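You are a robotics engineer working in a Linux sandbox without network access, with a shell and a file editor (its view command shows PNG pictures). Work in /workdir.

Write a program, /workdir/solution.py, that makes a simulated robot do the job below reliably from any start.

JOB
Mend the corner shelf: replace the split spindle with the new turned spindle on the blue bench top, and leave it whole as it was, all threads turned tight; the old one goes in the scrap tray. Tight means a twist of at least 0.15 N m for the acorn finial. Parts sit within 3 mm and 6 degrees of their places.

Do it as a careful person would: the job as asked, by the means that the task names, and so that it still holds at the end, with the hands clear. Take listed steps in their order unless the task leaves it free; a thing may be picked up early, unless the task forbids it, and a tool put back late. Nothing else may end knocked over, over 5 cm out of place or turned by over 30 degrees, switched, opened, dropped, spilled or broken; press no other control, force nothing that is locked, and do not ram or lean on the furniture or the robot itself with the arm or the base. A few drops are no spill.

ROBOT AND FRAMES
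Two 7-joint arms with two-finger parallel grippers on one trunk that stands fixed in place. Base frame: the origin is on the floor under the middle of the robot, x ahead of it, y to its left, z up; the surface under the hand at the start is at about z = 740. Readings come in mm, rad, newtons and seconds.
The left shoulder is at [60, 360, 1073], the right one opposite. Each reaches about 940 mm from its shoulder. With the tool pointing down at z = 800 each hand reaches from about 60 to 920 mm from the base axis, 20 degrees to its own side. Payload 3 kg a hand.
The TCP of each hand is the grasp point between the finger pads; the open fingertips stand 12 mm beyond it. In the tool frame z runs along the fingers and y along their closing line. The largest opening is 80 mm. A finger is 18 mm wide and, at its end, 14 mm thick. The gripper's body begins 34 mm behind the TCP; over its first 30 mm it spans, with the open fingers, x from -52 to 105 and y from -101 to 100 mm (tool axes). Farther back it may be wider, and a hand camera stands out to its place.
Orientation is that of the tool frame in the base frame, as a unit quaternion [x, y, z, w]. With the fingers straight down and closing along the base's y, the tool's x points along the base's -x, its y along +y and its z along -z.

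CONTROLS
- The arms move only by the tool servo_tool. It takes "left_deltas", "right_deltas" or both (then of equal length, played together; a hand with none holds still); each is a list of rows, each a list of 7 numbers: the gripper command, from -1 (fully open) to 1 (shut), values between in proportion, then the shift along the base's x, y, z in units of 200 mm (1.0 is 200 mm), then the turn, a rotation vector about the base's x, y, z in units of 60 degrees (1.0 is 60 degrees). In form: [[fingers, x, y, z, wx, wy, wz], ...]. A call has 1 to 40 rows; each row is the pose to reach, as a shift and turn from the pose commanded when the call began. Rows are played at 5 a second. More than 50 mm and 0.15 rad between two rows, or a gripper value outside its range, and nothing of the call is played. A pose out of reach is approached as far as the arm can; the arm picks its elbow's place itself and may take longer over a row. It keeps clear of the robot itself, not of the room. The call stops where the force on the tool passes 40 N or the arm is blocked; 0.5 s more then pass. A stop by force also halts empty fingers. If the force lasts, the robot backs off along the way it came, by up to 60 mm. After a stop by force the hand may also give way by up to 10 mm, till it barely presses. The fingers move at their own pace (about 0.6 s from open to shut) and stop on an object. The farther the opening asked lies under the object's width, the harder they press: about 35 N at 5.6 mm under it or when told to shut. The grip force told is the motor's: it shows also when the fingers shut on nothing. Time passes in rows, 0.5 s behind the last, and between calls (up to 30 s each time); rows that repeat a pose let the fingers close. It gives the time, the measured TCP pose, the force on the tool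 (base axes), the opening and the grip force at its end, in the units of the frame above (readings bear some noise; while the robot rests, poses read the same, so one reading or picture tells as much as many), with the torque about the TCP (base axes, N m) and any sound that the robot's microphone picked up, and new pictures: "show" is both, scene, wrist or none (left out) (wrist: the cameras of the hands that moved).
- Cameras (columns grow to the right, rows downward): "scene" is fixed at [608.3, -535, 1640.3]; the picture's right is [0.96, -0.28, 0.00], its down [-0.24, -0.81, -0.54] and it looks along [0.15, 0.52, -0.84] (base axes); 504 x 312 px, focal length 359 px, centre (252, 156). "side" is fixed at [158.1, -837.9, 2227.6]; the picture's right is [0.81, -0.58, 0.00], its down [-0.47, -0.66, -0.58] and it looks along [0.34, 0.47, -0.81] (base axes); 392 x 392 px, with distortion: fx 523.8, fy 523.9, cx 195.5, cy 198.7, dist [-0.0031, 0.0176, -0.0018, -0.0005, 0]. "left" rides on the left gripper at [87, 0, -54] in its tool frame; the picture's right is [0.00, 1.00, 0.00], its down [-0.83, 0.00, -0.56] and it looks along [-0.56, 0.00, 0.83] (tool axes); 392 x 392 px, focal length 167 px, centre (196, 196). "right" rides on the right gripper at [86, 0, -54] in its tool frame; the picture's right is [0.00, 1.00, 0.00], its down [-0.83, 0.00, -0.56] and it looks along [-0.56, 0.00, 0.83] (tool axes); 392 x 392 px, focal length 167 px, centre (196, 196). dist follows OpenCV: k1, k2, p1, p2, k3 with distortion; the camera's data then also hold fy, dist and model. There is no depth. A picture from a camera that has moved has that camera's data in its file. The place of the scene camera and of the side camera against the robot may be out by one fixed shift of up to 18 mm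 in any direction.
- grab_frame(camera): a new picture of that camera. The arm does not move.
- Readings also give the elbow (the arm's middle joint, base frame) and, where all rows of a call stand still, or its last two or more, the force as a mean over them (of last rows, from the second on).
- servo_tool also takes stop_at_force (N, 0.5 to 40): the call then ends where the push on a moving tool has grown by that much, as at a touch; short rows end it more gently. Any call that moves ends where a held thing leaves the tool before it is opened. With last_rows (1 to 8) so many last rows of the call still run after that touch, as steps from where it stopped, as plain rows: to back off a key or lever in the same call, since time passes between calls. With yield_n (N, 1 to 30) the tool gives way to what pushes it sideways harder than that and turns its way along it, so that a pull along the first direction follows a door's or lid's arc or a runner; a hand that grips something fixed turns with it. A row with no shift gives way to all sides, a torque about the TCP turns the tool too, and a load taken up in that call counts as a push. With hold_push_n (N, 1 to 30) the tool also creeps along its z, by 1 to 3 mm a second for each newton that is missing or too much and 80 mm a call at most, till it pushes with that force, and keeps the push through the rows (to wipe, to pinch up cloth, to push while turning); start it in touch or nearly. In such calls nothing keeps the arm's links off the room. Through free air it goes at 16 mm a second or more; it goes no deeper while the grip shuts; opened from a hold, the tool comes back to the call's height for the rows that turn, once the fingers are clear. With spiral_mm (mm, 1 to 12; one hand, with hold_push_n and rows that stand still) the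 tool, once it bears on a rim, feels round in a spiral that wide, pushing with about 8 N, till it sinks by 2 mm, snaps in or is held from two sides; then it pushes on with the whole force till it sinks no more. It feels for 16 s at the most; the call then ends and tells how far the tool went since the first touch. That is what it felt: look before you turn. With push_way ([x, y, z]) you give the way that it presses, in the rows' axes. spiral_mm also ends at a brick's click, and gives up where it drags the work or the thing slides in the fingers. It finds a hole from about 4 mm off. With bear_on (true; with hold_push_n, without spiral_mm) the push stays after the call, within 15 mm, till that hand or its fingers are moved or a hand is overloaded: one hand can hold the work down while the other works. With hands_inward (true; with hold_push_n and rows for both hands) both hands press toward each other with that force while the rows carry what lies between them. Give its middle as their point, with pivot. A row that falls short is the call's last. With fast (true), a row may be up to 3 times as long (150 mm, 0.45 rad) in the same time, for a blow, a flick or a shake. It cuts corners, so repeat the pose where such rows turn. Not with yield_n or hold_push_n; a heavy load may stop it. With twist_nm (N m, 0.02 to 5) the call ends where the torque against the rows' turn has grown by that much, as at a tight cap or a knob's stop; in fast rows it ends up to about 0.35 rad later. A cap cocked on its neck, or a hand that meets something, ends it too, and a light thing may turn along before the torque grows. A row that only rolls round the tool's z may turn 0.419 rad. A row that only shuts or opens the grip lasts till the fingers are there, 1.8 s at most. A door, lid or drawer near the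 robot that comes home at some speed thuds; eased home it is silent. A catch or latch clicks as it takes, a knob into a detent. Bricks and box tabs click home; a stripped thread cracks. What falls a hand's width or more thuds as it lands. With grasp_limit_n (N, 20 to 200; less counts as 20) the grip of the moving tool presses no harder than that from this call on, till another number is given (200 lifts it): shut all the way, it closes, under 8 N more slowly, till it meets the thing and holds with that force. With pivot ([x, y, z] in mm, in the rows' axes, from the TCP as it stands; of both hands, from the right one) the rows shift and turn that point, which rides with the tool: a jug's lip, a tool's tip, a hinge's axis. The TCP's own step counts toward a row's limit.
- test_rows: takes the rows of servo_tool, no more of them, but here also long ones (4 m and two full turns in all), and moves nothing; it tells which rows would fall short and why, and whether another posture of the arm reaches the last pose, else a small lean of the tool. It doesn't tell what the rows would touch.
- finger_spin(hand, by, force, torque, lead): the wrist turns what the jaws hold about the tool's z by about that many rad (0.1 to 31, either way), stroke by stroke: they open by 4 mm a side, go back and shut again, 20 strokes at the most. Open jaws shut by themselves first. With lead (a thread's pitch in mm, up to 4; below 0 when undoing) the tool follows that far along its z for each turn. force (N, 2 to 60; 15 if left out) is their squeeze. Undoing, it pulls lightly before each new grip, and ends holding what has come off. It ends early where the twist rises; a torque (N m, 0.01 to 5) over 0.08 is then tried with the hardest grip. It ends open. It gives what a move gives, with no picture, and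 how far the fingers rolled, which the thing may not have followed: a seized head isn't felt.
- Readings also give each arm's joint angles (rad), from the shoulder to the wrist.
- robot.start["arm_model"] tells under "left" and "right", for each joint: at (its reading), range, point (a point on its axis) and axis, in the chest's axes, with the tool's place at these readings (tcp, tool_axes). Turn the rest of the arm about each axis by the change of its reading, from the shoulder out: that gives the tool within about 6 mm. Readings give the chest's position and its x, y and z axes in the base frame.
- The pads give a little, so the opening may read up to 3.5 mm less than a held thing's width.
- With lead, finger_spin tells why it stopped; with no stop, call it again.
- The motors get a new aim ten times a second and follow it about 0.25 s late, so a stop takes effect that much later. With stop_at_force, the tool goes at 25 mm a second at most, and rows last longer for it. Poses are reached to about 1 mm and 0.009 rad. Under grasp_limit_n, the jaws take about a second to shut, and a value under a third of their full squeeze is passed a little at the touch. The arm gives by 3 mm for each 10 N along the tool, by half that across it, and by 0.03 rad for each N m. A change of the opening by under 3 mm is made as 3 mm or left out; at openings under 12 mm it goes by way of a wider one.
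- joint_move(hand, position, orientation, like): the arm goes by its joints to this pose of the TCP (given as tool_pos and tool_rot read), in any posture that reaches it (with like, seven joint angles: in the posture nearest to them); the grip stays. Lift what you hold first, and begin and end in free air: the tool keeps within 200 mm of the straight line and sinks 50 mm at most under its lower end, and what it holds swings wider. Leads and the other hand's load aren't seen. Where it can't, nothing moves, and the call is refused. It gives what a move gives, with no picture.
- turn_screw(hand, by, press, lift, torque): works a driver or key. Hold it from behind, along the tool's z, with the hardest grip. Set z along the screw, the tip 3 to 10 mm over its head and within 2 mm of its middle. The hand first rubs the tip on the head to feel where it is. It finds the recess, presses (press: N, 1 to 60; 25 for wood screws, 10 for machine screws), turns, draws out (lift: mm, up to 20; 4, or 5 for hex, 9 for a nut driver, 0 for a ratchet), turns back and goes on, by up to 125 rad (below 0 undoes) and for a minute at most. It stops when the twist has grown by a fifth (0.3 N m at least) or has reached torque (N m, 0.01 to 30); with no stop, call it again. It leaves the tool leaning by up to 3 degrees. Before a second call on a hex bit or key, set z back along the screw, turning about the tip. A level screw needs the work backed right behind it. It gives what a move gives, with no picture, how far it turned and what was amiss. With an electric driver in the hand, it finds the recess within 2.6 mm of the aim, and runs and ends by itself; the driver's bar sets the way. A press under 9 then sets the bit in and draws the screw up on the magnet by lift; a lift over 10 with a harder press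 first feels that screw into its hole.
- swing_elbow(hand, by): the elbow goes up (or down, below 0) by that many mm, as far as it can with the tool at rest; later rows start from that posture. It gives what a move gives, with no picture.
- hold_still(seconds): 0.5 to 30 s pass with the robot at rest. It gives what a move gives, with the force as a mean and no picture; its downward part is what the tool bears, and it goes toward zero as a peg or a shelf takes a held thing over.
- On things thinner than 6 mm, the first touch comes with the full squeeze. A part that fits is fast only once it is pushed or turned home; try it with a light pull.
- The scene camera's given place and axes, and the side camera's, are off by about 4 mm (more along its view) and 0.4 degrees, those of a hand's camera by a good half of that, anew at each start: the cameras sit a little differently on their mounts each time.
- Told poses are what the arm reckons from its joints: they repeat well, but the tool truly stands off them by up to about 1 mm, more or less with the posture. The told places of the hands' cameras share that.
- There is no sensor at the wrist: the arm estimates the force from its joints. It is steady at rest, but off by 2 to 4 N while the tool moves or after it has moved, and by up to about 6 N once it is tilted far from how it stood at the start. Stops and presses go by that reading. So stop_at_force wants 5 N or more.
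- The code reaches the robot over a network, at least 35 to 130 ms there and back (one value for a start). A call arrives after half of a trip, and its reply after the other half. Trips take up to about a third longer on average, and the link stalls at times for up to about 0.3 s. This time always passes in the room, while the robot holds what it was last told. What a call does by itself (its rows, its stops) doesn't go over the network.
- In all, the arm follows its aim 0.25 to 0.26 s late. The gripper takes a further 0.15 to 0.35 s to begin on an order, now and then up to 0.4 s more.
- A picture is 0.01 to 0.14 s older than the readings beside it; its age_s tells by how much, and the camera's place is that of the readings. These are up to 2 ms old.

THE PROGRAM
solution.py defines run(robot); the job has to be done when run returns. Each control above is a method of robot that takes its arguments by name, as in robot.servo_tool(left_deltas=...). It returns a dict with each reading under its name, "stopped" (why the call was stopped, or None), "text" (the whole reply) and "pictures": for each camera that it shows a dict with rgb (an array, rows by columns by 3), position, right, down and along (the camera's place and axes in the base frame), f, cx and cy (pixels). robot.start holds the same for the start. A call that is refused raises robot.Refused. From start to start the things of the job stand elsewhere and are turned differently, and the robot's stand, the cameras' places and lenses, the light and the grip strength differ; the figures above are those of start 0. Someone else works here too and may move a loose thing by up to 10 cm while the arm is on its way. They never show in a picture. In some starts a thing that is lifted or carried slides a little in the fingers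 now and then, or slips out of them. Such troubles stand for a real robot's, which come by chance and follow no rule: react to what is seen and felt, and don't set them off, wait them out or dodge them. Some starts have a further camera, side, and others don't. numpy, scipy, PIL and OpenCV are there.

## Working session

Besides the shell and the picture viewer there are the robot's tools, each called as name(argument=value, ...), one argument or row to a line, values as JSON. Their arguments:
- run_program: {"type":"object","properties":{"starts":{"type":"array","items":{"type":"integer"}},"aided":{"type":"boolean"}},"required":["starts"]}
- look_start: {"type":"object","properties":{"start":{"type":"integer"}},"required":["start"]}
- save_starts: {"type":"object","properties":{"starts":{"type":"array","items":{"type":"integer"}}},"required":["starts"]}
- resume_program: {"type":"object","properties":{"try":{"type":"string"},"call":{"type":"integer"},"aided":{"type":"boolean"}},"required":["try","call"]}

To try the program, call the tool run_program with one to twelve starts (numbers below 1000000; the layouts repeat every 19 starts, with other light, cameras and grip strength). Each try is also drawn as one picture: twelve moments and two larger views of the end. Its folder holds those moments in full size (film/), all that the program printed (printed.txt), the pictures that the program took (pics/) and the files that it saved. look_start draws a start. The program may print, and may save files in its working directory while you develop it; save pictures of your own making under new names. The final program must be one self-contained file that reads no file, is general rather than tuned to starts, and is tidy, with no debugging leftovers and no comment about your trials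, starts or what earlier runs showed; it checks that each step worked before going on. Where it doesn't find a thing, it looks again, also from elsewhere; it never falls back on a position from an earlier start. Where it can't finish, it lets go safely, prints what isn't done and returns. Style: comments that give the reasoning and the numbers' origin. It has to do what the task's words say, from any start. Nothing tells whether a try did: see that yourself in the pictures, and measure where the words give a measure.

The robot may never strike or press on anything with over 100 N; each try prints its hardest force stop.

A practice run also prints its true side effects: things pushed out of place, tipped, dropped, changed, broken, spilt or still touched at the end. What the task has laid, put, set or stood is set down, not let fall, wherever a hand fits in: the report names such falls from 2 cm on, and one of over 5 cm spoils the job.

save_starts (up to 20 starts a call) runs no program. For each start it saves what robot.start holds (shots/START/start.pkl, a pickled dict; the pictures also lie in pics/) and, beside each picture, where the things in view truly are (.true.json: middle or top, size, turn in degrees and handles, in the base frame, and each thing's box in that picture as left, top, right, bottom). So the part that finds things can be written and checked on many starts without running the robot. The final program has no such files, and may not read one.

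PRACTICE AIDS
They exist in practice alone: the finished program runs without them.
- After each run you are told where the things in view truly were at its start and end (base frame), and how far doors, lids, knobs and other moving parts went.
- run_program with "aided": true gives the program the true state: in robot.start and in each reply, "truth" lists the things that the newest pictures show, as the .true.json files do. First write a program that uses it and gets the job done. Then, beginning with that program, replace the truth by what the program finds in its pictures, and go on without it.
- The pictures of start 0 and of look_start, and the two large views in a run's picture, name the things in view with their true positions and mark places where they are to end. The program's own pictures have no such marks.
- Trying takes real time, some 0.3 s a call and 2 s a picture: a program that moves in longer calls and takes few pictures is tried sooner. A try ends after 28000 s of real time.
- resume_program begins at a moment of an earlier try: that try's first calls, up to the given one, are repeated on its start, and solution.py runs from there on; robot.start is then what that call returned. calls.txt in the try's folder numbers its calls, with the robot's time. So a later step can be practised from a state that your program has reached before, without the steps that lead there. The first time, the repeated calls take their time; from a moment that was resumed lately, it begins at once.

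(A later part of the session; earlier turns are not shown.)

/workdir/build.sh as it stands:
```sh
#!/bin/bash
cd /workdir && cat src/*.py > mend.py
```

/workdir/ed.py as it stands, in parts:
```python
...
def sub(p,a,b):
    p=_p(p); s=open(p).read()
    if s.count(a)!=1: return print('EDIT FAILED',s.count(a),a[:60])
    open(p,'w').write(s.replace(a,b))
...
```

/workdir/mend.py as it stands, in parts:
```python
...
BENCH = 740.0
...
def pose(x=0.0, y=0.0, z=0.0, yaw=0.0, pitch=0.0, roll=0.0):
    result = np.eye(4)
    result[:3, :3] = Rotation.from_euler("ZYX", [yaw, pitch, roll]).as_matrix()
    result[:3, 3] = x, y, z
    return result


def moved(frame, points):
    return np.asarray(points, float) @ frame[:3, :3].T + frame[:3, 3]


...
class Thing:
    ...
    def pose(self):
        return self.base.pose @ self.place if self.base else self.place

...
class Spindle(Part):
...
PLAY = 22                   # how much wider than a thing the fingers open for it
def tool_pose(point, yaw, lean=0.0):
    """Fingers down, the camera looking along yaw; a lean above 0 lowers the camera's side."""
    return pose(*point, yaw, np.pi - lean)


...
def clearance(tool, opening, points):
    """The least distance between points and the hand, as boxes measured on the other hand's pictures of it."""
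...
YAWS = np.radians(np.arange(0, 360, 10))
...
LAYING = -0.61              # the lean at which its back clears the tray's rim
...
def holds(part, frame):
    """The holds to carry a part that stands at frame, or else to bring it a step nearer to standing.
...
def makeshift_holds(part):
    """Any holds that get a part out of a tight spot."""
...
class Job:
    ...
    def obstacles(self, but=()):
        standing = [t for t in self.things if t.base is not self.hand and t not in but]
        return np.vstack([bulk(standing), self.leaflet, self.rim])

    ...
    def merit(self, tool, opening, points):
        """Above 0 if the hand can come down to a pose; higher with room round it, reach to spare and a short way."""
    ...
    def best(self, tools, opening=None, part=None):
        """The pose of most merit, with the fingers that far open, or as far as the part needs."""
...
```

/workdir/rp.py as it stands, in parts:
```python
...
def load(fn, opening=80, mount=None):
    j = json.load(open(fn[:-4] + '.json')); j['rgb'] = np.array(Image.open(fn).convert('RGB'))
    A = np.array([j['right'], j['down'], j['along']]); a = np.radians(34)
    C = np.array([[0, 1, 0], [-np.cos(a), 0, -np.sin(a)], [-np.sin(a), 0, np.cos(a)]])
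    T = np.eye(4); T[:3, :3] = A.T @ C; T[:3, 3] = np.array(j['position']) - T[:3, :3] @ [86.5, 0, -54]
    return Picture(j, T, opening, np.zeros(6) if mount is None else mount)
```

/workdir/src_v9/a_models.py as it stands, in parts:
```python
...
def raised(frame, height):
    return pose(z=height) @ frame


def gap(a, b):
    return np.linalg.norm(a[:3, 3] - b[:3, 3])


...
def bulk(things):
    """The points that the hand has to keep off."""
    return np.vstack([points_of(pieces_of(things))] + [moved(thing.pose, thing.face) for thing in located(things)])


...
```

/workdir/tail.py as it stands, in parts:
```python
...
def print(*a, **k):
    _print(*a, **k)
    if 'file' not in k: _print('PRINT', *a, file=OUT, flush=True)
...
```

View /workdir/runs/072_start713/film.png

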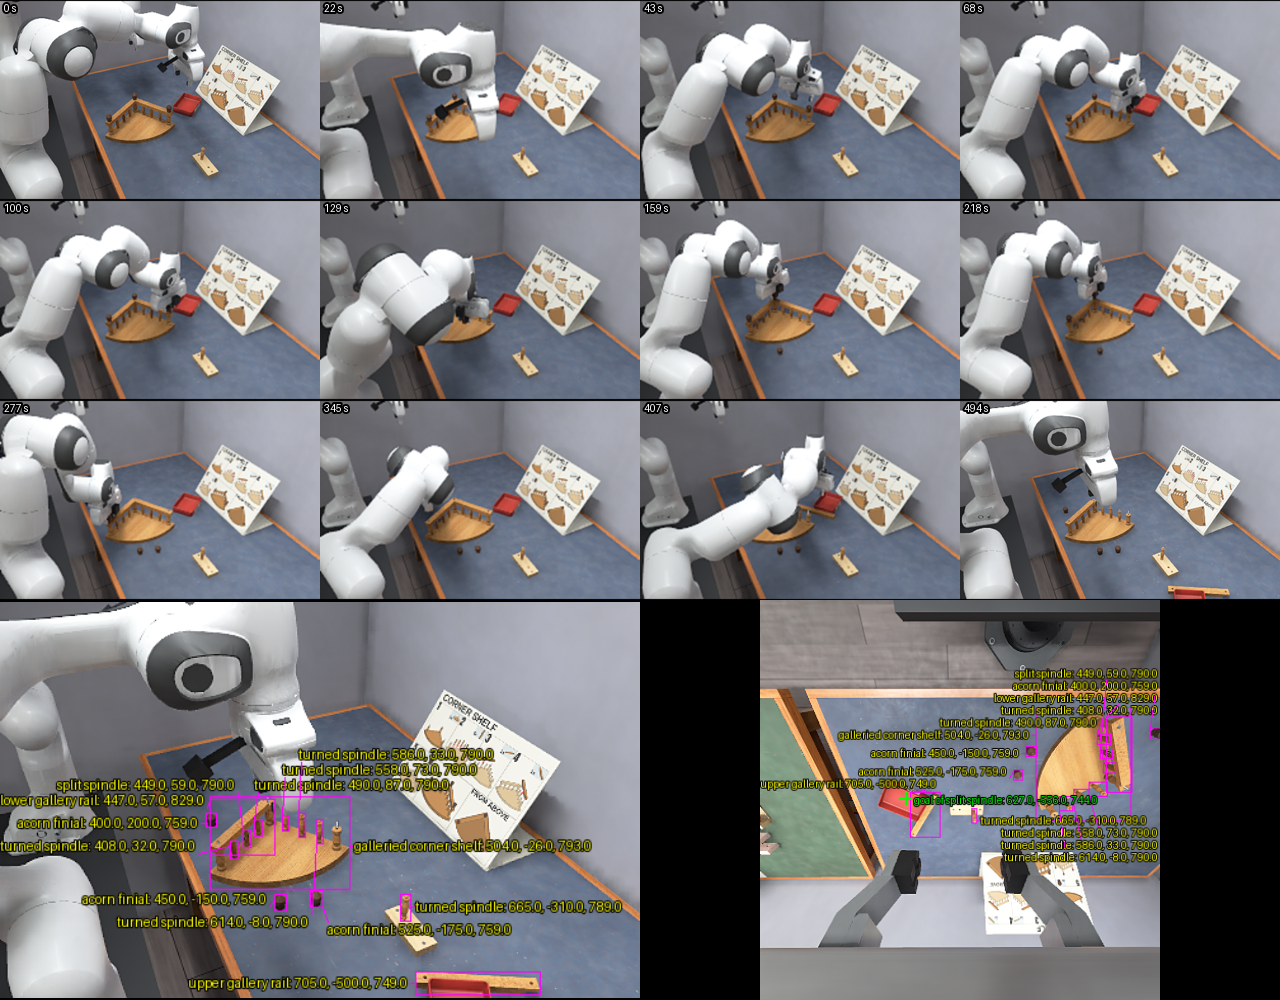

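```bash
cd /workdir && cat src/c_hand.py; ls runs/072_start713/pics | tail -30
```

```text
# -------------------------------------------------------------------- moving
ROLL_ROW = 0.415            # a row that only rolls may turn 0.419
STROKE = 5.39               # 13 such rows; the wrist's whole range is 5.72
PLAY = 22                   # how much wider than a thing the fingers open for it


def tool_pose(point, yaw, lean=0.0):
    """Fingers down, the camera looking along yaw; a lean above 0 lowers the camera's side."""
    return pose(*point, yaw, np.pi - lean)


class Hand:
    """One arm. Every move is asked for from the measured pose, so repeating it corrects it."""

    def __init__(self, robot, side):
        self.robot, self.side, self.reply = robot, side, robot.start
        mirror = 1 if side == "right" else -1
        self.shoulder = np.array([60, -360 * mirror, 1073.0])
        self.mid_roll = 0.785 * mirror      # the yaw off the arm's direction with the wrist mid-range
        self.mount, self.calibrated = np.zeros(6), False
        self.opening = 80.0
        self.load = None

    def reading(self, name):
        return self.reply[f"{self.side}_{name}"]

    @property
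    def pose(self):
        result = pose(*self.reading("tool_pos"))
        result[:3, :3] = Rotation.from_quat(self.reading("tool_rot")).as_matrix()
        return result

    def look(self):
        shot = self.robot.grab_frame(camera=self.side)["pictures"][self.side]
        return Picture(shot, self.pose, self.reading("grip_width"), self.mount)

    def polar(self, tool):
        """Distance, bearing, height, wrist roll and lean: paths straight in these stay within reach."""
        x, y, _ = tool[:3, 3] - self.shoulder
        bearing = np.arctan2(y, x)
        return np.array([np.hypot(x, y), bearing, tool[2, 3], wrapped(yaw_of(tool) - bearing - self.mid_roll),
                         np.arctan2(-tool[2, 0], -tool[2, 2])])

    def from_polar(self, distance, bearing, z, roll, lean):
        x, y = self.shoulder[:2] + distance * np.array([np.cos(bearing), np.sin(bearing)])
        return tool_pose((x, y, z), bearing + self.mid_roll + roll, lean)

    def nearest(self, tool):
        """The nearest pose in easy reach, for looking."""
        far = np.sqrt(760 ** 2 - (tool[2, 3] + 210 - self.shoulder[2]) ** 2)
        return self.from_polar(*np.clip(self.polar(tool), [350, -2, 0, -2.6, -1], [far, 2, 2000, 2.6, 1]))

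    def stretch(self, tool):
        """From shoulder to wrist, 719 mm at most. By the arm's model, the wrist is 207 mm behind the TCP, 88 mm off."""
        x, y, z = moved(inv(tool), self.shoulder)
        return np.hypot(np.hypot(x, y) - 88, z + 207)

    def within(self, tool, stretch):
        """The pose, drawn in towards the shoulder till it takes no more than that stretch."""
        for _ in range(3):
            tool = self.from_polar(*self.polar(tool) - [max(0, self.stretch(tool) - stretch), 0, 0, 0, 0])
        return tool

    def spare_reach(self, tool):
        """How far a pose is from the arm's limits; a hundredth of a radian of roll counts as 1 mm."""
        _, _, _, roll, lean = self.polar(tool)
        folded = np.hypot(*(moved(tool, (0, 0, -207)) - self.shoulder)[:2])
        return min(708 - self.stretch(tool), folded - 310, 100 * (2.8 - roll), 100 * (roll + 2.8 - 1.8 * max(lean, 0)))

    def call(self, control, **arguments):
        self.reply = getattr(self.robot, control)(**arguments)
        stopped = self.reply["stopped"] or ""
        if self.load and ("left the tool" in stopped or self.reading("grip_width") < 5):
            raise self.unload().lose("slipped out of the fingers")
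        return stopped

    def play(self, rows, **options):
        """Play rows of (opening, shift, turn); tells whether they were stopped."""
        deltas = [[1 - opening / 40, *(np.array(shift) / 200).tolist(), *(np.array(turn) / np.radians(60)).tolist()]
                  for opening, shift, turn in rows]
        self.opening = rows[-1][0]
        return self.call("servo_tool", **{f"{self.side}_deltas": deltas}, **options)

    def fingers(self, opening, squeeze=200):
        self.play([(opening, (0, 0, 0), (0, 0, 0))], grasp_limit_n=squeeze)

    def move(self, target, step):
        """Head for a pose, step mm to a row, for at most half a turn."""
        now = self.pose
        start, end = self.polar(now), self.polar(target)
        change = end - start
        length = np.linalg.norm(change[:3] * [1, max(start[0], end[0]), 1])
        count = int(max(length / step, (abs(change[1] + change[3]) + abs(change[4])) / 0.135)) + 1
        limit = max(700, self.stretch(now), self.stretch(target))
        for count in itertools.count(count):
            path = [self.within(self.from_polar(*p), limit) for p in np.linspace(start, end, count + 1)[1:]] + [target]
            if max(map(gap, [now] + path, path)) < 48:
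                break
        # A load may slide down, or slip out and get under the fingers, so it is lowered by feel.
        guard = {"stop_at_force": 15} if self.load and -change[2] > max(0.9 * length, 10) else {}
        if self.play([(self.opening, (p - now)[:3, 3], Rotation.from_matrix((p @ inv(now))[:3, :3]).as_rotvec())
                      for p in path[:22]], **guard):
            raise Failed(f"the {self.side} hand was stopped on its way to {np.round(target[:3, 3])}")

    def go(self, target, step=40.0):
        """Go to a pose through what should be free air."""
        for _ in range(6):
            if gap(self.pose, target) < 2.5 and twist(self.pose, target) < 0.03:
                return
            self.move(target, step)
        raise NoRoom(f"the {self.side} hand can't get to {np.round(target[:3, 3])}")

    def retire(self):
        """Go to rest by the joints, which unwinds them; coming from straight ahead keeps the elbow in."""
        for x, z in ((540, 1140), (370, 1200)):
            if self.call("joint_move", hand=self.side, position=[x, self.shoulder[1], z], orientation=[0, 1, 0, 0],
                         like=[0, -0.5, 0, 2.3, 0, 1.2, 0]):
                raise Failed(f"the {self.side} arm can't get to its rest")

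    def settle(self, target):
        """Close the last millimetre, which the joints' friction leaves."""
        for _ in range(3):
            if np.hypot(*(self.pose - target)[:2, 3]) > 0.3 or twist(self.pose, target) > 0.005:
                self.move(target, 5)

    def feel_down(self, z, step=5.0, tries=4):
        """Sink to a height or till something is touched; gives the height reached.

        The force reading wanders by a few newtons, so a stop counts only if another try gets no deeper.
        """
        for _ in range(tries):
            before = self.pose[2, 3]
            count = min(39, int(abs(before - z) / step) + 1)
            rows = [(self.opening, (0, 0, dz), (0, 0, 0)) for dz in np.linspace(0, z - before, count + 1)[1:]]
            stopped = self.play(rows, stop_at_force=6)
            if not stopped or self.pose[2, 3] < z + 4 or before - self.pose[2, 3] < 1:
                break
        return self.pose[2, 3]

    def wiggle(self):
        """Circle and swivel, so that each hole that is up to 3 mm off passes over its pin.

        Sinking by 4 mm meanwhile presses with 13 N at most, as the arm gives by 3 mm for 10 N.
        """
        shares = np.linspace(0, 1, 41)[1:]
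        sizes, angles = np.sin(np.pi * shares), 10 * np.pi * shares
        rows = [(0, (3 * size * np.cos(a), 3 * size * np.sin(a), -4 * share), (0, 0, 0.015 * size * np.sin(0.45 * a)))
                for share, size, a in zip(shares, sizes, angles)]
        self.play(rows, stop_at_force=25)

    def roll(self, by):
        turns = np.linspace(0, by, int(abs(by) / ROLL_ROW) + 2)[1:]
        self.play([(self.opening, (0, 0, 0), (0, 0, turn)) for turn in turns])

    def unwinding(self):
        """The roll that would bring the wrist to the middle of its range."""
        return self.reading("joint angles")[6] * np.sign(self.mid_roll) + self.mid_roll

    def roll_to_end(self, way):
        """Wind the wrist back so that a whole stroke is free; way is 1 for anticlockwise from above."""
        self.roll(self.unwinding() - way * STROKE / 2)

    def loosen(self):
        """Break loose what the fingers grip: slowly, since a hard grip passes on all of the arm's wobble."""
        self.play([(0, (0, 0, 0), (0, 0, turn)) for turn in np.linspace(0.2, 1.2, 6)])
        self.fingers(36)

    def stroke(self, way, keep=False):
        """Grip lightly, turn by a stroke while following the 1 mm thread, and unless keep, let go and wind back."""
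        rise = way * STROKE / (2 * np.pi)
        shares = np.linspace(0, 1, 14)
        rows = [(0, (0, 0, rise * s), (0, 0, way * STROKE * s)) for s in [*shares, 1]]
        if not keep:
            rows += [(36, (0, 0, rise), (0, 0, way * STROKE * s)) for s in shares[::-1]]
        if self.play(rows, grasp_limit_n=20):
            raise Failed("a finial can't be turned")

    def nip(self):
        """Tighten by some 0.06 N m; gives the twist, as the fall in the wrist's reading when the fingers open.

        At this squeeze the pads slip at about 0.25 N m, which spares the thread. Slipping pads roll a thing
        out from between them, so the turn is short, and each grip lies across the one before.
        """
        opening = self.opening
        self.roll(np.copysign(np.pi / 2, self.unwinding()))
        self.fingers(0, 28)
        self.play([(0, (0, 0, 0), (0, 0, -turn)) for turn in (0.05, 0.1, 0.15)])
        held = self.reading("wrist_torque")[2]
        self.fingers(opening)
        return held - self.reading("wrist_torque")[2]

    def grip(self, least, most):
        """Shut the fingers; tells whether they hold something that thick. The pads give by up to 3.5 mm."""
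        opening = self.opening
        self.fingers(0)
        if least - 4 < self.reading("grip_width") < most + 2:
            return True
        self.fingers(max(opening, least + 10))
        return False

    def take(self, part):
        """Grip a part and count it as the load. The jaws square and centre it."""
        spine = inv(self.pose) @ part.pose @ part.spine
        along, side, up = spine[:3, :3].T
        if isinstance(part, Rail):
            face, least = (side, 24) if abs(side[1]) > abs(up[1]) else (up, 18)
        else:
            face, least = unit([0, 1, 0] - along[1] * along), part.width
        # A fallen part may be caught askew, by a thin place or by its ends.
        if not (self.grip(least, least) if part.base else self.grip(9, 76)):
            raise part.lose("isn't between the fingers")
        pivot = spine[:3, 3] - (spine[:3, 3] @ along) * along
        if self.reading("grip_width") < least + 2:
            spine = swing(pivot, face * np.sign(face[1]), (0, 1, 0)) @ spine
        part.place = pose(y=-pivot[1]) @ spine @ inv(part.spine)
        self.load, part.base, part.fitted, part.threaded = part, self, False, False

    def unload(self):
        part, self.load = self.load, None
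        part.base, part.place = None, part.pose
        return part

    def let_go(self):
        if self.load:
            self.unload()
        self.fingers(min(80, self.reading("grip_width") + PLAY))


def clearance(tool, opening, points):
    """The least distance between points and the hand, as boxes measured on the other hand's pictures of it."""
    inner, outer = opening / 2, opening / 2 + 19
    boxes = np.array([[(-10, inner, -36), (10, outer, 12)], [(-10, -outer, -36), (10, -inner, 12)],     # fingers
                      [(-21, -102, -60), (21, 102, -36)], [(-32, -102, -150), (32, 102, -60)],          # palm
                      [(-54, -17, -100), (106, 17, -45)], [(-50, -50, -260), (50, 50, -100)]])          # camera, wrist
    local = moved(inv(tool), points)[:, None]
    return np.linalg.norm(np.maximum(0, np.maximum(boxes[:, 0] - local, local - boxes[:, 1])), axis=2).min(initial=100)


184_right.json
184_right.png
186_right.json
186_right.png
188_right.json
188_right.png
191_right.json
191_right.png
193_right.json
193_right.png
195_right.json
195_right.png
204_right.json
204_right.png
208_right.json
208_right.png
210_right.json
210_right.png
212_right.json
212_right.png
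214_right.json
214_right.png
222_right.json
222_right.png
224_right.json
224_right.png
226_right.json
226_right.png
229_right.json
229_right.png
```

```bash
cd /workdir && grep -v "fit@" runs/072_start711/out.txt | cut -c1-170 | sed -n '/FORCED DROP/,/hunt@268/p' | grep -v "q7.*w 79.*zzz" | awk 'NR<22 || /hunt@/ || /PRINT/ || NR>95' | head -80; grep -n "PLAUSIBLE *[,=]" src/*.py | head; grep -n "def hunt" -A75 src/b_vision.py; grep -n "def bulk" -A14 src/*.py
```

```text
FORCED DROP upper rail [593.7 -94.8 886.4]
   .142 374s r 1 [593.7, -94.8, 886.4] q3 0.637 q7 -0.176 F [-0.7, -0.1, 0.6] w 0.0 25.0 {'grasp_limit_n': 200} 
PRINT Trying to take off the upper rail: the upper rail slipped out of the fingers
   .143 375s r 1 [593.7, -94.8, 886.4] q3 0.637 q7 -0.176 F [-0.6, -0.1, 0.5] w 22.1 0.1 {'grasp_limit_n': 200} 
   .144 376s r 1 [593.7, -94.8, 886.4] q3 0.637 q7 -0.176 F [-0.6, -0.1, 0.5] w 79.7 0.1 {'grasp_limit_n': 200} 
   .145 380s r 17 [539.9, 19.5, 1070.7] q3 0.485 q7 1.852 F [-1.1, -0.7, -0.7] w 79.7 0.0  
   .147 384s r 13 [484.3, -148.0, 1070.3] q3 0.344 q7 -0.066 F [-0.7, 0.6, -0.9] w 79.7 0.1  
   .149 387s r 13 [651.3, -202.4, 1069.6] q3 0.243 q7 -1.742 F [-1.7, -0.5, -0.8] w 79.7 0.1  
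   .151 390s r 13 [706.4, -36.0, 1069.7] q3 0.522 q7 -2.985 F [-0.8, -1.7, -0.3] w 79.7 0.0  
  hunt@146 upper rail 0.27 [ 574.58 -118.29  816.9  -127.58] err (array([ -9.32, -34.4 ,   3.65]), 'tilt', 14.3, 90) 17s
   .153 402s r 7 [617.9, -80.4, 891.2] q3 0.518 q7 -2.925 F [-1.2, -1.1, -0.8] w 79.7 0.0  
   .155 406s r 13 [607.1, -114.5, 889.2] q3 0.26 q7 -1.504 F [-1.0, 2.1, -0.9] w 79.7 0.1  
   .157 409s r 13 [572.2, -103.0, 890.5] q3 0.04 q7 0.009 F [-0.7, 0.3, -1.1] w 79.7 0.0  
   .159 412s r 13 [584.7, -68.4, 889.1] q3 -0.22 q7 1.524 F [0.0, -1.7, -0.6] w 79.7 0.1  
  hunt@154 upper rail 0.37 [824.17 191.74 773.66  24.6 ] err (array([275.92, 164.91, -52.15]), 'tilt', 66.8, 0) 14s
   .161 426s r 6 [575.7, -34.6, 1070.7] q3 -0.234 q7 1.742 F [-0.5, -0.6, -0.9] w 79.7 0.1  
   .163 430s r 13 [504.6, -193.4, 1069.4] q3 -0.346 q7 0.061 F [-0.5, 0.3, -0.2] w 79.7 0.1  
   .165 433s r 13 [663.5, -265.9, 1069.6] q3 -0.449 q7 -1.838 F [-1.1, 0.0, 0.3] w 79.7 0.0  
   .167 436s r 13 [736.0, -106.8, 1070.7] q3 -0.168 q7 -3.189 F [-0.1, -1.5, -0.3] w 79.7 0.0  
  hunt@162 upper rail 0.3 [ 572.3  -113.48  809.8  -128.  ] err (array([-11.09, -29.98,  -3.31]), 'tilt', 10.0, 90) 12s
   .169 451s r 9 [577.0, 157.2, 1070.3] q3 -0.045 q7 -3.152 F [-1.0, -1.0, -0.8] w 79.7 0.1  
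  hunt@170 upper rail 0.21 [ 575.41 -116.16  819.21 -126.47] err (array([ -5.96, -33.65,   6.3 ]), 'tilt', 5.3, 90) 11s
  hunt@178 upper rail 0.0 None err  13s
  hunt@186 upper rail 0.24 [ 575.21 -116.41  816.23 -128.01] err (array([ -7.24, -33.19,   3.3 ]), 'tilt', 5.2, 90) 11s
  hunt@194 upper rail 0.44 [ 804.82 -718.06  785.27  179.12] err (array([ 221.78, -625.13,  -35.68]), 'tilt', 83.2, 90) 12s
PRINT Trying to take off the upper rail: the upper rail can't be found
  hunt@203 upper rail 0.27 [ 575.38 -119.67  818.25 -127.62] err (array([ -8.27, -35.53,   5.08]), 'tilt', 14.3, 90) 16s
  hunt@211 upper rail 0.37 [819.45 191.58 778.4  115.69] err (array([268.42, 160.81, -50.82]), 'tilt', 93.8, 0) 13s
  hunt@219 upper rail 0.29 [ 572.12 -113.25  809.98 -128.39] err (array([-11.06, -29.92,  -3.08]), 'tilt', 8.3, 90) 13s
  hunt@227 upper rail 0.23 [ 574.78 -117.12  820.17 -126.62] err (array([ -6.64, -34.47,   7.28]), 'tilt', 5.1, 90) 15s
  hunt@235 upper rail 0.0 None err  14s
  hunt@243 upper rail 0.28 [ 574.49 -117.13  817.79 -127.75] err (array([ -7.73, -34.52,   4.82]), 'tilt', 1.2, 90) 13s
  hunt@251 upper rail 0.42 [ 829.25 -717.95  786.01  172.52] err (array([ 246.11, -625.02,  -35.15]), 'tilt', 84.4, 90) 12s
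PRINT Trying to take off the upper rail: the upper rail can't be found
  hunt@260 upper rail 0.29 [ 573.9  -117.77  819.47 -126.96] err (array([ -8.7 , -34.43,   6.53]), 'tilt', 6.4, 90) 13s
  hunt@268 upper rail 0.77 [587.88 -87.37 822.89 143.21] err (array([-1.35,  0.69,  0.02]), 'tilt', 89.7, 90) 14s
PRINT Trying to fit the new spindle: the new spindle slipped out of the fingers
   .448 1112s r 5 [638.3, -306.8, 889.5] q3 0.909 q7 -2.728 F [-0.8, -1.1, -0.8] w 79.9 0.1  
   .450 1115s r 13 [616.3, -334.8, 890.3] q3 0.648 q7 -1.37 F [0.2, 0.5, -0.5] w 79.9 0.0  
   .452 1118s r 13 [588.7, -312.4, 890.1] q3 0.415 q7 0.11 F [1.4, 0.4, -0.7] w 79.9 0.0  
   .454 1122s r 13 [611.2, -283.9, 889.9] q3 0.213 q7 1.688 F [-0.5, -1.1, -1.2] w 79.9 0.0  
  hunt@449 new spindle 0.98 [ 614.34 -309.74  750.42  -82.25] err (array([-0.74,  0.27, -0.58]), 'tilt', 0.1, 0) 6s
   .456 1130s r 2 [614.3, -310.4, 869.3] q3 0.175 q7 1.73 F [-0.3, -0.2, -0.8] w 79.9 0.1  
   .458 1131s r 2 [614.7, -309.0, 855.3] q3 0.168 q7 1.738 F [-1.0, -0.4, -0.3] w 79.9 0.0  
   .460 1133s r 1 [614.7, -308.9, 855.3] q3 0.168 q7 1.738 F [-1.0, -0.3, -0.3] w 37.2 0.1 {'grasp_limit_n': 200} 
   .461 1136s r 10 [614.4, -308.2, 806.6] q3 0.168 q7 1.778 F [-1.1, 0.1, 0.9] w 37.2 0.1 {'stop_at_force': 6} 
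   .462 1137s r 2 [614.1, -309.3, 806.7] q3 0.168 q7 1.777 F [-0.2, 0.2, 0.9] w 37.2 0.1  
   .463 1138s r 1 [614.2, -309.5, 806.8] q3 0.175 q7 1.768 F [0.8, 0.4, 0.6] w 13.9 31.9 {'grasp_limit_n': 200} 
   .464 1140s r 4 [614.1, -310.4, 818.8] q3 0.18 q7 1.758 F [-0.3, 1.1, -1.8] w 13.9 31.7  
  inhand@465 turned spindle [-0.7 -0.1 17.8] tilt 1
   .466 1141s r 4 [614.1, -310.3, 838.5] q3 0.188 q7 1.745 F [-1.0, 0.7, -0.4] w 13.9 32.2  
   .467 1143s r 5 [614.5, -310.1, 927.6] q3 0.213 q7 1.698 F [-0.3, -0.4, -1.8] w 13.9 31.9  
   .468 1144s r 5 [613.5, -309.5, 927.4] q3 0.262 q7 1.199 F [0.0, 0.5, -0.6] w 13.9 32.2  
   .469 1147s r 9 [663.4, -35.1, 926.4] q3 0.333 q7 1.66 F [-0.4, -0.7, -1.1] w 13.9 32.3  
   .470 1148s r 5 [569.7, 38.3, 927.3] q3 0.37 q7 1.834 F [-0.7, -0.4, -0.8] w 13.9 32.3  
   .471 1149s r 2 [557.5, 22.0, 927.3] q3 0.368 q7 1.836 F [0.4, 0.2, -0.5] w 13.9 32.1  
  inhand@472 turned spindle [-1.2 -0.1 17.3] tilt 1
  pinpoint@472 [0.6 0. ]
   .473 1155s r 6 [558.0, 21.2, 824.0] q3 0.333 q7 1.873 F [-0.8, 1.0, -0.4] w 13.9 32.1 {'stop_at_force': 15} 
  inhand@474 turned spindle [-0.4 -0.  18. ] tilt 0
  pinpoint@474 [0.6 0.6]
   .475 1157s r 2 [558.1, 22.6, 824.2] q3 0.325 q7 1.89 F [-0.7, -0.2, 0.1] w 13.9 31.6  
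   .476 1158s r 2 [558.1, 22.5, 823.0] q3 0.325 q7 1.89 F [-0.5, -0.6, 0.3] w 13.9 32.0  
   .477 1159s r 2 [558.1, 22.4, 824.1] q3 0.328 q7 1.887 F [-0.2, -0.2, -0.5] w 13.9 32.1  
   .478 1161s r 10 [557.6, 22.3, 807.6] q3 0.312 q7 1.895 F [-1.1, -2.1, 3.8] w 13.9 32.3 {'stop_at_force': 6} 
   .479 1162s r 1 [557.5, 22.5, 805.5] q3 0.311 q7 1.895 F [0.6, 1.0, 0.5] w 36.0 0.0 {'grasp_limit_n': 200} 
STEP 10 call 479 real 1485: fit the lower rail
   .480 1164s r 4 [558.0, 21.8, 869.7] q3 0.349 q7 1.855 F [-0.6, 1.5, -1.2] w 36.0 0.1  
   .481 1165s r 1 [557.9, 21.8, 869.7] q3 0.349 q7 1.855 F [-0.6, 1.6, -1.2] w 79.4 0.1 {'grasp_limit_n': 200} 
   .482 1167s r 5 [552.1, -97.8, 891.0] q3 0.414 q7 1.276 F [1.1, -0.5, -0.7] w 79.4 0.1  
   .484 1170s r 13 [540.0, -2.2, 893.0] q3 0.712 q7 0.023 F [-0.5, 0.0, -2.1] w 79.4 0.1  
   .486 1173s r 13 [567.8, -109.9, 910.2] q3 1.037 q7 -1.621 F [-1.7, 0.3, -0.7] w 79.4 0.2  
   .488 1177s r 13 [551.3, 13.7, 909.7] q3 1.164 q7 -2.84 F [-0.3, -0.6, -0.3] w 79.4 0.0  
   .490 1182s r 20 [724.3, -401.4, 868.5] q3 0.651 q7 -1.309 F [-0.8, 1.0, -1.0] w 79.4 0.0  
   .492 1184s r 4 [723.4, -401.0, 804.6] q3 0.595 q7 -1.251 F [-0.3, -0.4, -0.4] w 79.4 0.0  
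   .494 1185s r 1 [723.3, -400.9, 804.7] q3 0.595 q7 -1.251 F [-0.2, -0.5, -0.5] w 45.6 0.0 {'grasp_limit_n': 200} 
   .495 1188s r 10 [723.4, -401.1, 756.2] q3 0.539 q7 -1.234 F [-0.5, -0.2, 1.0] w 45.6 0.1 {'stop_at_force': 6} 
   .496 1189s r 2 [723.1, -401.2, 755.2] q3 0.541 q7 -1.243 F [-0.3, -0.2, 0.3] w 45.6 0.1  
   .497 1190s r 2 [723.4, -401.1, 756.1] q3 0.541 q7 -1.243 F [-0.3, -0.4, 0.8] w 45.6 0.0  
ARMED 10 127.17587644302651
src/b_vision.py:159:SURE, PLAUSIBLE = 0.7, 0.45
287:def hunt(part, pictures, centre, radius, others, ground, likely):
288-    """Find a part within radius of centre, at a likely pose or lying anyhow. Gives what fit gives."""
289-    chance, count = np.random.default_rng(0), 200000
290-    length, width, height, rounding = part.core
291-    pitch = np.choose(chance.choice(3, count, p=(0.6, 0.15, 0.25)), (0, -np.pi / 2, chance.normal(0, 0.2, count)))
292-    roll = chance.choice((0, np.pi / 2), count)
293-    spots = centre + chance.uniform(-radius, radius, (count, 2))
294-    floor = np.maximum(ground(spots), BENCH + chance.uniform(-STUD_TOP, STUD_TOP, count))
295-    z = floor + rounding + length * np.abs(np.sin(pitch)) + np.cos(pitch) * np.where(roll, width, height)
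296-    spines = np.column_stack([spots, z, chance.uniform(0, np.pi, count), pitch, roll])
297-    rate = rough_scorer(part.core, pictures, others, ground)
298-    scores = np.concatenate([rate(batch, 2) for batch in np.split(spines, 40)])
299-    # The best guesses climb by random steps, on ever sharper edges.
300-    for keep, blur in ((2000, 2), (800, 1), (300, 0.5)):
301-        spines = spines[np.argsort(-scores)]
302-        _, firsts = np.unique(np.round(spines[:, :3] / (4 + length / 8)), axis=0, return_index=True)
303-        spines = spines[np.sort(firsts)[:keep]]
304-        keep = len(spines)
305-        scores = rate(spines, blur)
306-        for _ in range(60):
307-            steps = chance.normal(size=(keep, 6)) * chance.uniform(0.2, 1, (keep, 1)) * blur
308-            nearby = spines + steps * [2, 2, 2, 2 / length, 2 / length, 0.1]
309-            lengthwise = Rotation.from_euler("ZYX", spines[:, 3:]).apply([length / 10, 0, 0])
310-            nearby[:, :3] += lengthwise * chance.normal(size=(keep, 1))
311-            better = rate(nearby, blur)
312-            spines[better > scores] = nearby[better > scores]
313-            scores = np.maximum(scores, better)
314-    guesses = []
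315-    for spine in (pose(*spines[k]) for k in np.argsort(-scores) if scores[k] > 0.6 * scores.max()):
316-        if len(guesses) < 4 and sum(gap(spine, other) < 8 + length for other in guesses) < 2:
317-            guesses.append(spine)
318-    # The core looks the same from either end and either way up; the true outline doesn't.
319-    starts = [guess @ pose(yaw=yaw, roll=roll) @ inv(part.spine)
320-              for guess in guesses for yaw in (0, np.pi) for roll in ((0, np.pi) if width else (0,))]
321-    starts = [start for start in starts if isinstance(part, Rail) or start[2, 2] > -0.9]    # none stands on its head
322-    # Farther off, so little of an outline may show that it matches by chance.
323-    starts += [start for start in likely if np.linalg.norm((start @ part.spine)[:2, 3] - centre) < radius]
324-    finds = [(None, 0.0)]
325-    for start in starts:
326-        place, match = fit(part.shape, start, pictures, others, ANYHOW, start @ part.spine, reaches=(4, 3, 3, 2.5))
327-        points = points_of(placed(part.shape, place))
328-        sunk = TENON * (isinstance(part, Spindle) and place[2, 2] > 0.99)       # it may stand in a socket
329-        finds.append((place, match * (points[:, 2] > ground(points) - 4 - sunk).all()))
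330-    return max(finds, key=lambda find: find[1])
331-
332-
333-def filled(pieces, pictures, others):
334-    """The share of wood in the pixels where the pieces, and nothing else, should hide the bench."""
335-    kernel, shares = np.ones((3, 3), np.uint8), [0]
336-    for picture in pictures:
337-        alone = (cv2.erode(picture.draw(pieces), kernel) > 0) & (cv2.dilate(picture.draw(others), kernel) == 0)
338-        shares.extend(picture.wood[alone & ~picture.hidden])
339-    return np.mean(shares)
340-
341-
342-def blemish(picture, spindle, others):
343-    """How much colour a spindle's belly loses along a line with sound wood on both sides; 0 if it isn't in view.
344-
345-    A split is pale and black, and gives over 0.1. Grain and shadows give under 0.05.
346-    """
347-    towards = picture.position - spindle[:3, 3]
348-    angles = heading(towards) + np.linspace(-1, 1, 17)
349-    points = spindle[:3, 3] + [[(7 * np.cos(a), 7 * np.sin(a), z) for a in angles] for z in range(24, 53, 2)]
350-    pixels = picture.project(points)
351-    covered = picture.read((picture.hidden | (picture.draw(others) > 0)).astype(np.uint8), pixels, 0, 1).any(1)
352-    if covered.mean() > 0.4 or np.hypot(*towards[:2]) < 0.5 * towards[2]:
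353-        return 0.0
354-    warmth = picture.read(picture.warmth, pixels[~covered])
355-    left, right = (np.maximum.accumulate(warmth[:, ::way], axis=1)[:, ::way] for way in (1, -1))
356-    return (np.minimum(left, right) - warmth).max(1).mean()
357-
358-
src/a_models.py:210:def bulk(things):
src/a_models.py-211-    """The points that the hand has to keep off."""
src/a_models.py-212-    return np.vstack([points_of(pieces_of(things))] + [moved(thing.pose, thing.face) for thing in located(things)])
src/a_models.py-213-
src/a_models.py-214-
src/a_models.py-215-def middle(pieces):
src/a_models.py-216-    points = points_of(pieces)
src/a_models.py-217-    return (points.min(0) + points.max(0))[:2] / 2
src/a_models.py-218-
src/a_models.py-219-
```

```bash
cd /workdir && grep -n "def points_of" -A8 src/a_models.py; grep -n "^TRAY" -B2 -A4 src/a_models.py; python - <<'E'
from ed import sub
sub('d','''        room = reach > 0 and min(clearance(raised(tool, height), opening, near) for height in (0, 25, 50))
''','''        room = reach > 0 and min(clearance(raised(tool, height), opening, near) for height in (0, 25, 50))
        if room and gap(tool, self.tray.pose) < 130:    # the tray's thin wall would fit between a part and a finger
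            room = min(room, clearance(tool, opening / 2, bulk([self.tray])))
''')
E
./build.sh; cat dev.py | sed -n 1,60p | grep -n "pickle\|state" 
```

```text
206:def points_of(pieces):
207-    return np.vstack([NO_POINTS] + [points for _, points in pieces])
208-
209-
210-def bulk(things):
211-    """The points that the hand has to keep off."""
212-    return np.vstack([points_of(pieces_of(things))] + [moved(thing.pose, thing.face) for thing in located(things)])
213-
214-
144-BLOCK_HOLES = [pose(z=11), pose(50, z=11)]
145-# The tray's edges are rounded and shine, so its red ends about midway through its walls.
146:TRAY_END = np.array([(68.3, -53.3), (73.3, -48.3), (73.3, 48.3), (68.3, 53.3)])
147:TRAY = [prism(RED, [*TRAY_END, *-TRAY_END], 0, 35)]
148-# Points that fill the faces between whose edges a finger would seem to fit.
149-BOARD_FACE = [(x - 18, y - 18, BOARD_TOP) for x in range(0, 240, 12) for y in range(0, 240, 12) if np.hypot(x, y) < 240]
150-BLOCK_FACE = [(x, y, 19) for x in range(-23, 85, 12) for y in (-12, 0, 12)]
151-RAIL_FACE = [(x, 0, z) for x in range(-84, 114, 12) for z in (0, 18)]
1:import numpy as np, os, pickle, time
60:        pickle.dump((n,k,v),s._f); s._f.flush()
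```

```bash
cd /workdir && cat > t713.py <<'E'
import pickle, numpy as np, time, sys
import mend
from mend import *
class U(pickle.Unpickler):
    def find_class(s, m, n):
        return getattr(mend, n) if hasattr(mend, n) and not m.startswith('numpy') else super().find_class(m, n)
st = U(open('runs/072_start713/state6.pkl','rb')).load()
print(type(st))
E
python t713.py; grep -n "state" dev.py | head; grep -n "def prism" -A12 src/a_models.py
```

```text
<class 'list'>
98:def prism(look, corners, low, high):
99-    """A convex piece: its look, and points some 10 mm apart along its edges."""
100-    corners = np.array(corners, float)
101-    rim = np.vstack([np.linspace(a, b, int(np.linalg.norm(b - a) / 10) + 1, endpoint=False)
102-                     for a, b in zip(corners, np.roll(corners, -1, axis=0))])
103-    return look, np.array([(x, y, z) for z in (low, high) for x, y in rim])
104-
105-
106-def box(look, x0, x1, half_width, low, high):
107-    return prism(look, [(x0, -half_width), (x1, -half_width), (x1, half_width), (x0, half_width)], low, high)
108-
109-
110-def turned(look, *sections):
```

```bash
cd /workdir && cat > t713.py <<'E'
import pickle, numpy as np, time, glob
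from mend import *
class R: pass
r=R(); r.start=pickle.load(open(sorted(glob.glob('shots/*/start.pkl'))[0],'rb'))
j=Job(r)
j.shelf.place=pose(450,150,BENCH,0); j.block.place=pose(665,-410,BENCH,0)
rail=j.rails[1]; rail.base=None
for g in (0,3,6,10,15,20,30,40):
  for dx in (0,60):
    rail.place=pose(650,-150,BENCH,-0.9)
    j.tray.place=rail.place@pose(dx,-(12+53.3+1.5+g))
    out=[]
    for tools in (holds(rail,rail.pose),makeshift_holds(rail)):
        try:
            t=j.best(tools,part=rail); out.append(np.round(moved(inv(rail.pose),t[:3,3])))
        except NoRoom: out.append(None)
    print(g,dx,out)
# laying in the tray is unaffected
j.tray.place=pose(600,-200,BENCH,0.3); rail.place=pose(450,-450,BENCH,0)
t0=time.time()
print(j.best([pose(*j.tray.pose[:3, 3], yaw) @ tool_pose((x, 0, 33), 0, LAYING) for yaw in YAWS for x in (16, 26)], Spindle.width + PLAY).round(2), time.time()-t0)
print(sum(j.merit(pose(*j.tray.pose[:3, 3], yaw) @ tool_pose((x, 0, 33), 0, LAYING), Spindle.width + PLAY, j.obstacles())>0 for yaw in YAWS for x in (16,26)))
E
python t713.py; sed 's/^from mend/from final_v8/' t713.py > t713b.py; python t713b.py | tail -22
```

```text
0 0 [None, array([106.,  -0.,  14.])]
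0 60 [None, array([-44.,   0.,  14.])]
3 0 [None, array([106.,  -0.,  14.])]
3 60 [None, array([-44.,   0.,  14.])]
6 0 [None, array([106.,  -0.,  14.])]
6 60 [None, array([-44.,   0.,  14.])]
10 0 [None, array([106.,  -0.,  14.])]
10 60 [None, array([-44.,   0.,  14.])]
15 0 [None, array([106.,  -0.,  14.])]
15 60 [None, array([-44.,   0.,  14.])]
20 0 [None, array([106.,  -0.,  14.])]
20 60 [None, array([-44.,   0.,  14.])]
30 0 [array([-6.,  0., 16.]), array([106.,  -0.,  14.])]
30 60 [array([-6.,  0., 16.]), array([-33.,  -0.,  14.])]
40 0 [array([-6.,  0., 16.]), array([106.,  -0.,  14.])]
40 60 [array([-6.,  0., 16.]), array([106.,  -0.,  14.])]
[[-8.1000e-01 -1.7000e-01 -5.6000e-01  6.2561e+02]
 [-1.4000e-01  9.8000e-01 -1.0000e-01 -1.9549e+02]
 [ 5.7000e-01  0.0000e+00 -8.2000e-01  7.7300e+02]
 [ 0.0000e+00  0.0000e+00  0.0000e+00  1.0000e+00]] 0.04561805725097656
60
0 0 [array([-6.,  0., 16.]), array([106.,  -0.,  14.])]
0 60 [array([ 6.,  0., 16.]), array([-44.,   0.,  14.])]
3 0 [array([-6.,  0., 16.]), array([106.,  -0.,  14.])]
3 60 [array([ 6.,  0., 16.]), array([-44.,   0.,  14.])]
6 0 [array([-6.,  0., 16.]), array([106.,  -0.,  14.])]
6 60 [array([ 6.,  0., 16.]), array([-44.,   0.,  14.])]
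10 0 [None, array([106.,  -0.,  14.])]
10 60 [None, array([-44.,   0.,  14.])]
15 0 [None, array([106.,  -0.,  14.])]
15 60 [None, array([-44.,   0.,  14.])]
20 0 [None, array([106.,  -0.,  14.])]
20 60 [None, array([-44.,   0.,  14.])]
30 0 [array([-6.,  0., 16.]), array([106.,  -0.,  14.])]
30 60 [array([-6.,  0., 16.]), array([-33.,  -0.,  14.])]
40 0 [array([-6.,  0., 16.]), array([106.,  -0.,  14.])]
40 60 [array([-6.,  0., 16.]), array([106.,  -0.,  14.])]
[[-8.1000e-01 -1.7000e-01 -5.6000e-01  6.2561e+02]
 [-1.4000e-01  9.8000e-01 -1.0000e-01 -1.9549e+02]
 [ 5.7000e-01  0.0000e+00 -8.2000e-01  7.7300e+02]
 [ 0.0000e+00  0.0000e+00  0.0000e+00  1.0000e+00]] 0.04294991493225098
60
```

```bash
cd /workdir && ./build.sh && cp mend.py solution.py && cp mend.py final_v8.py && rm -rf src_v10 && cp -r src src_v10 && python -c "import solution" && awk 'length>120' solution.py | wc -l && grep -c "truth\|open(" solution.py; wc -l solution.py
```

```text
0
0
1652 solution.py
```

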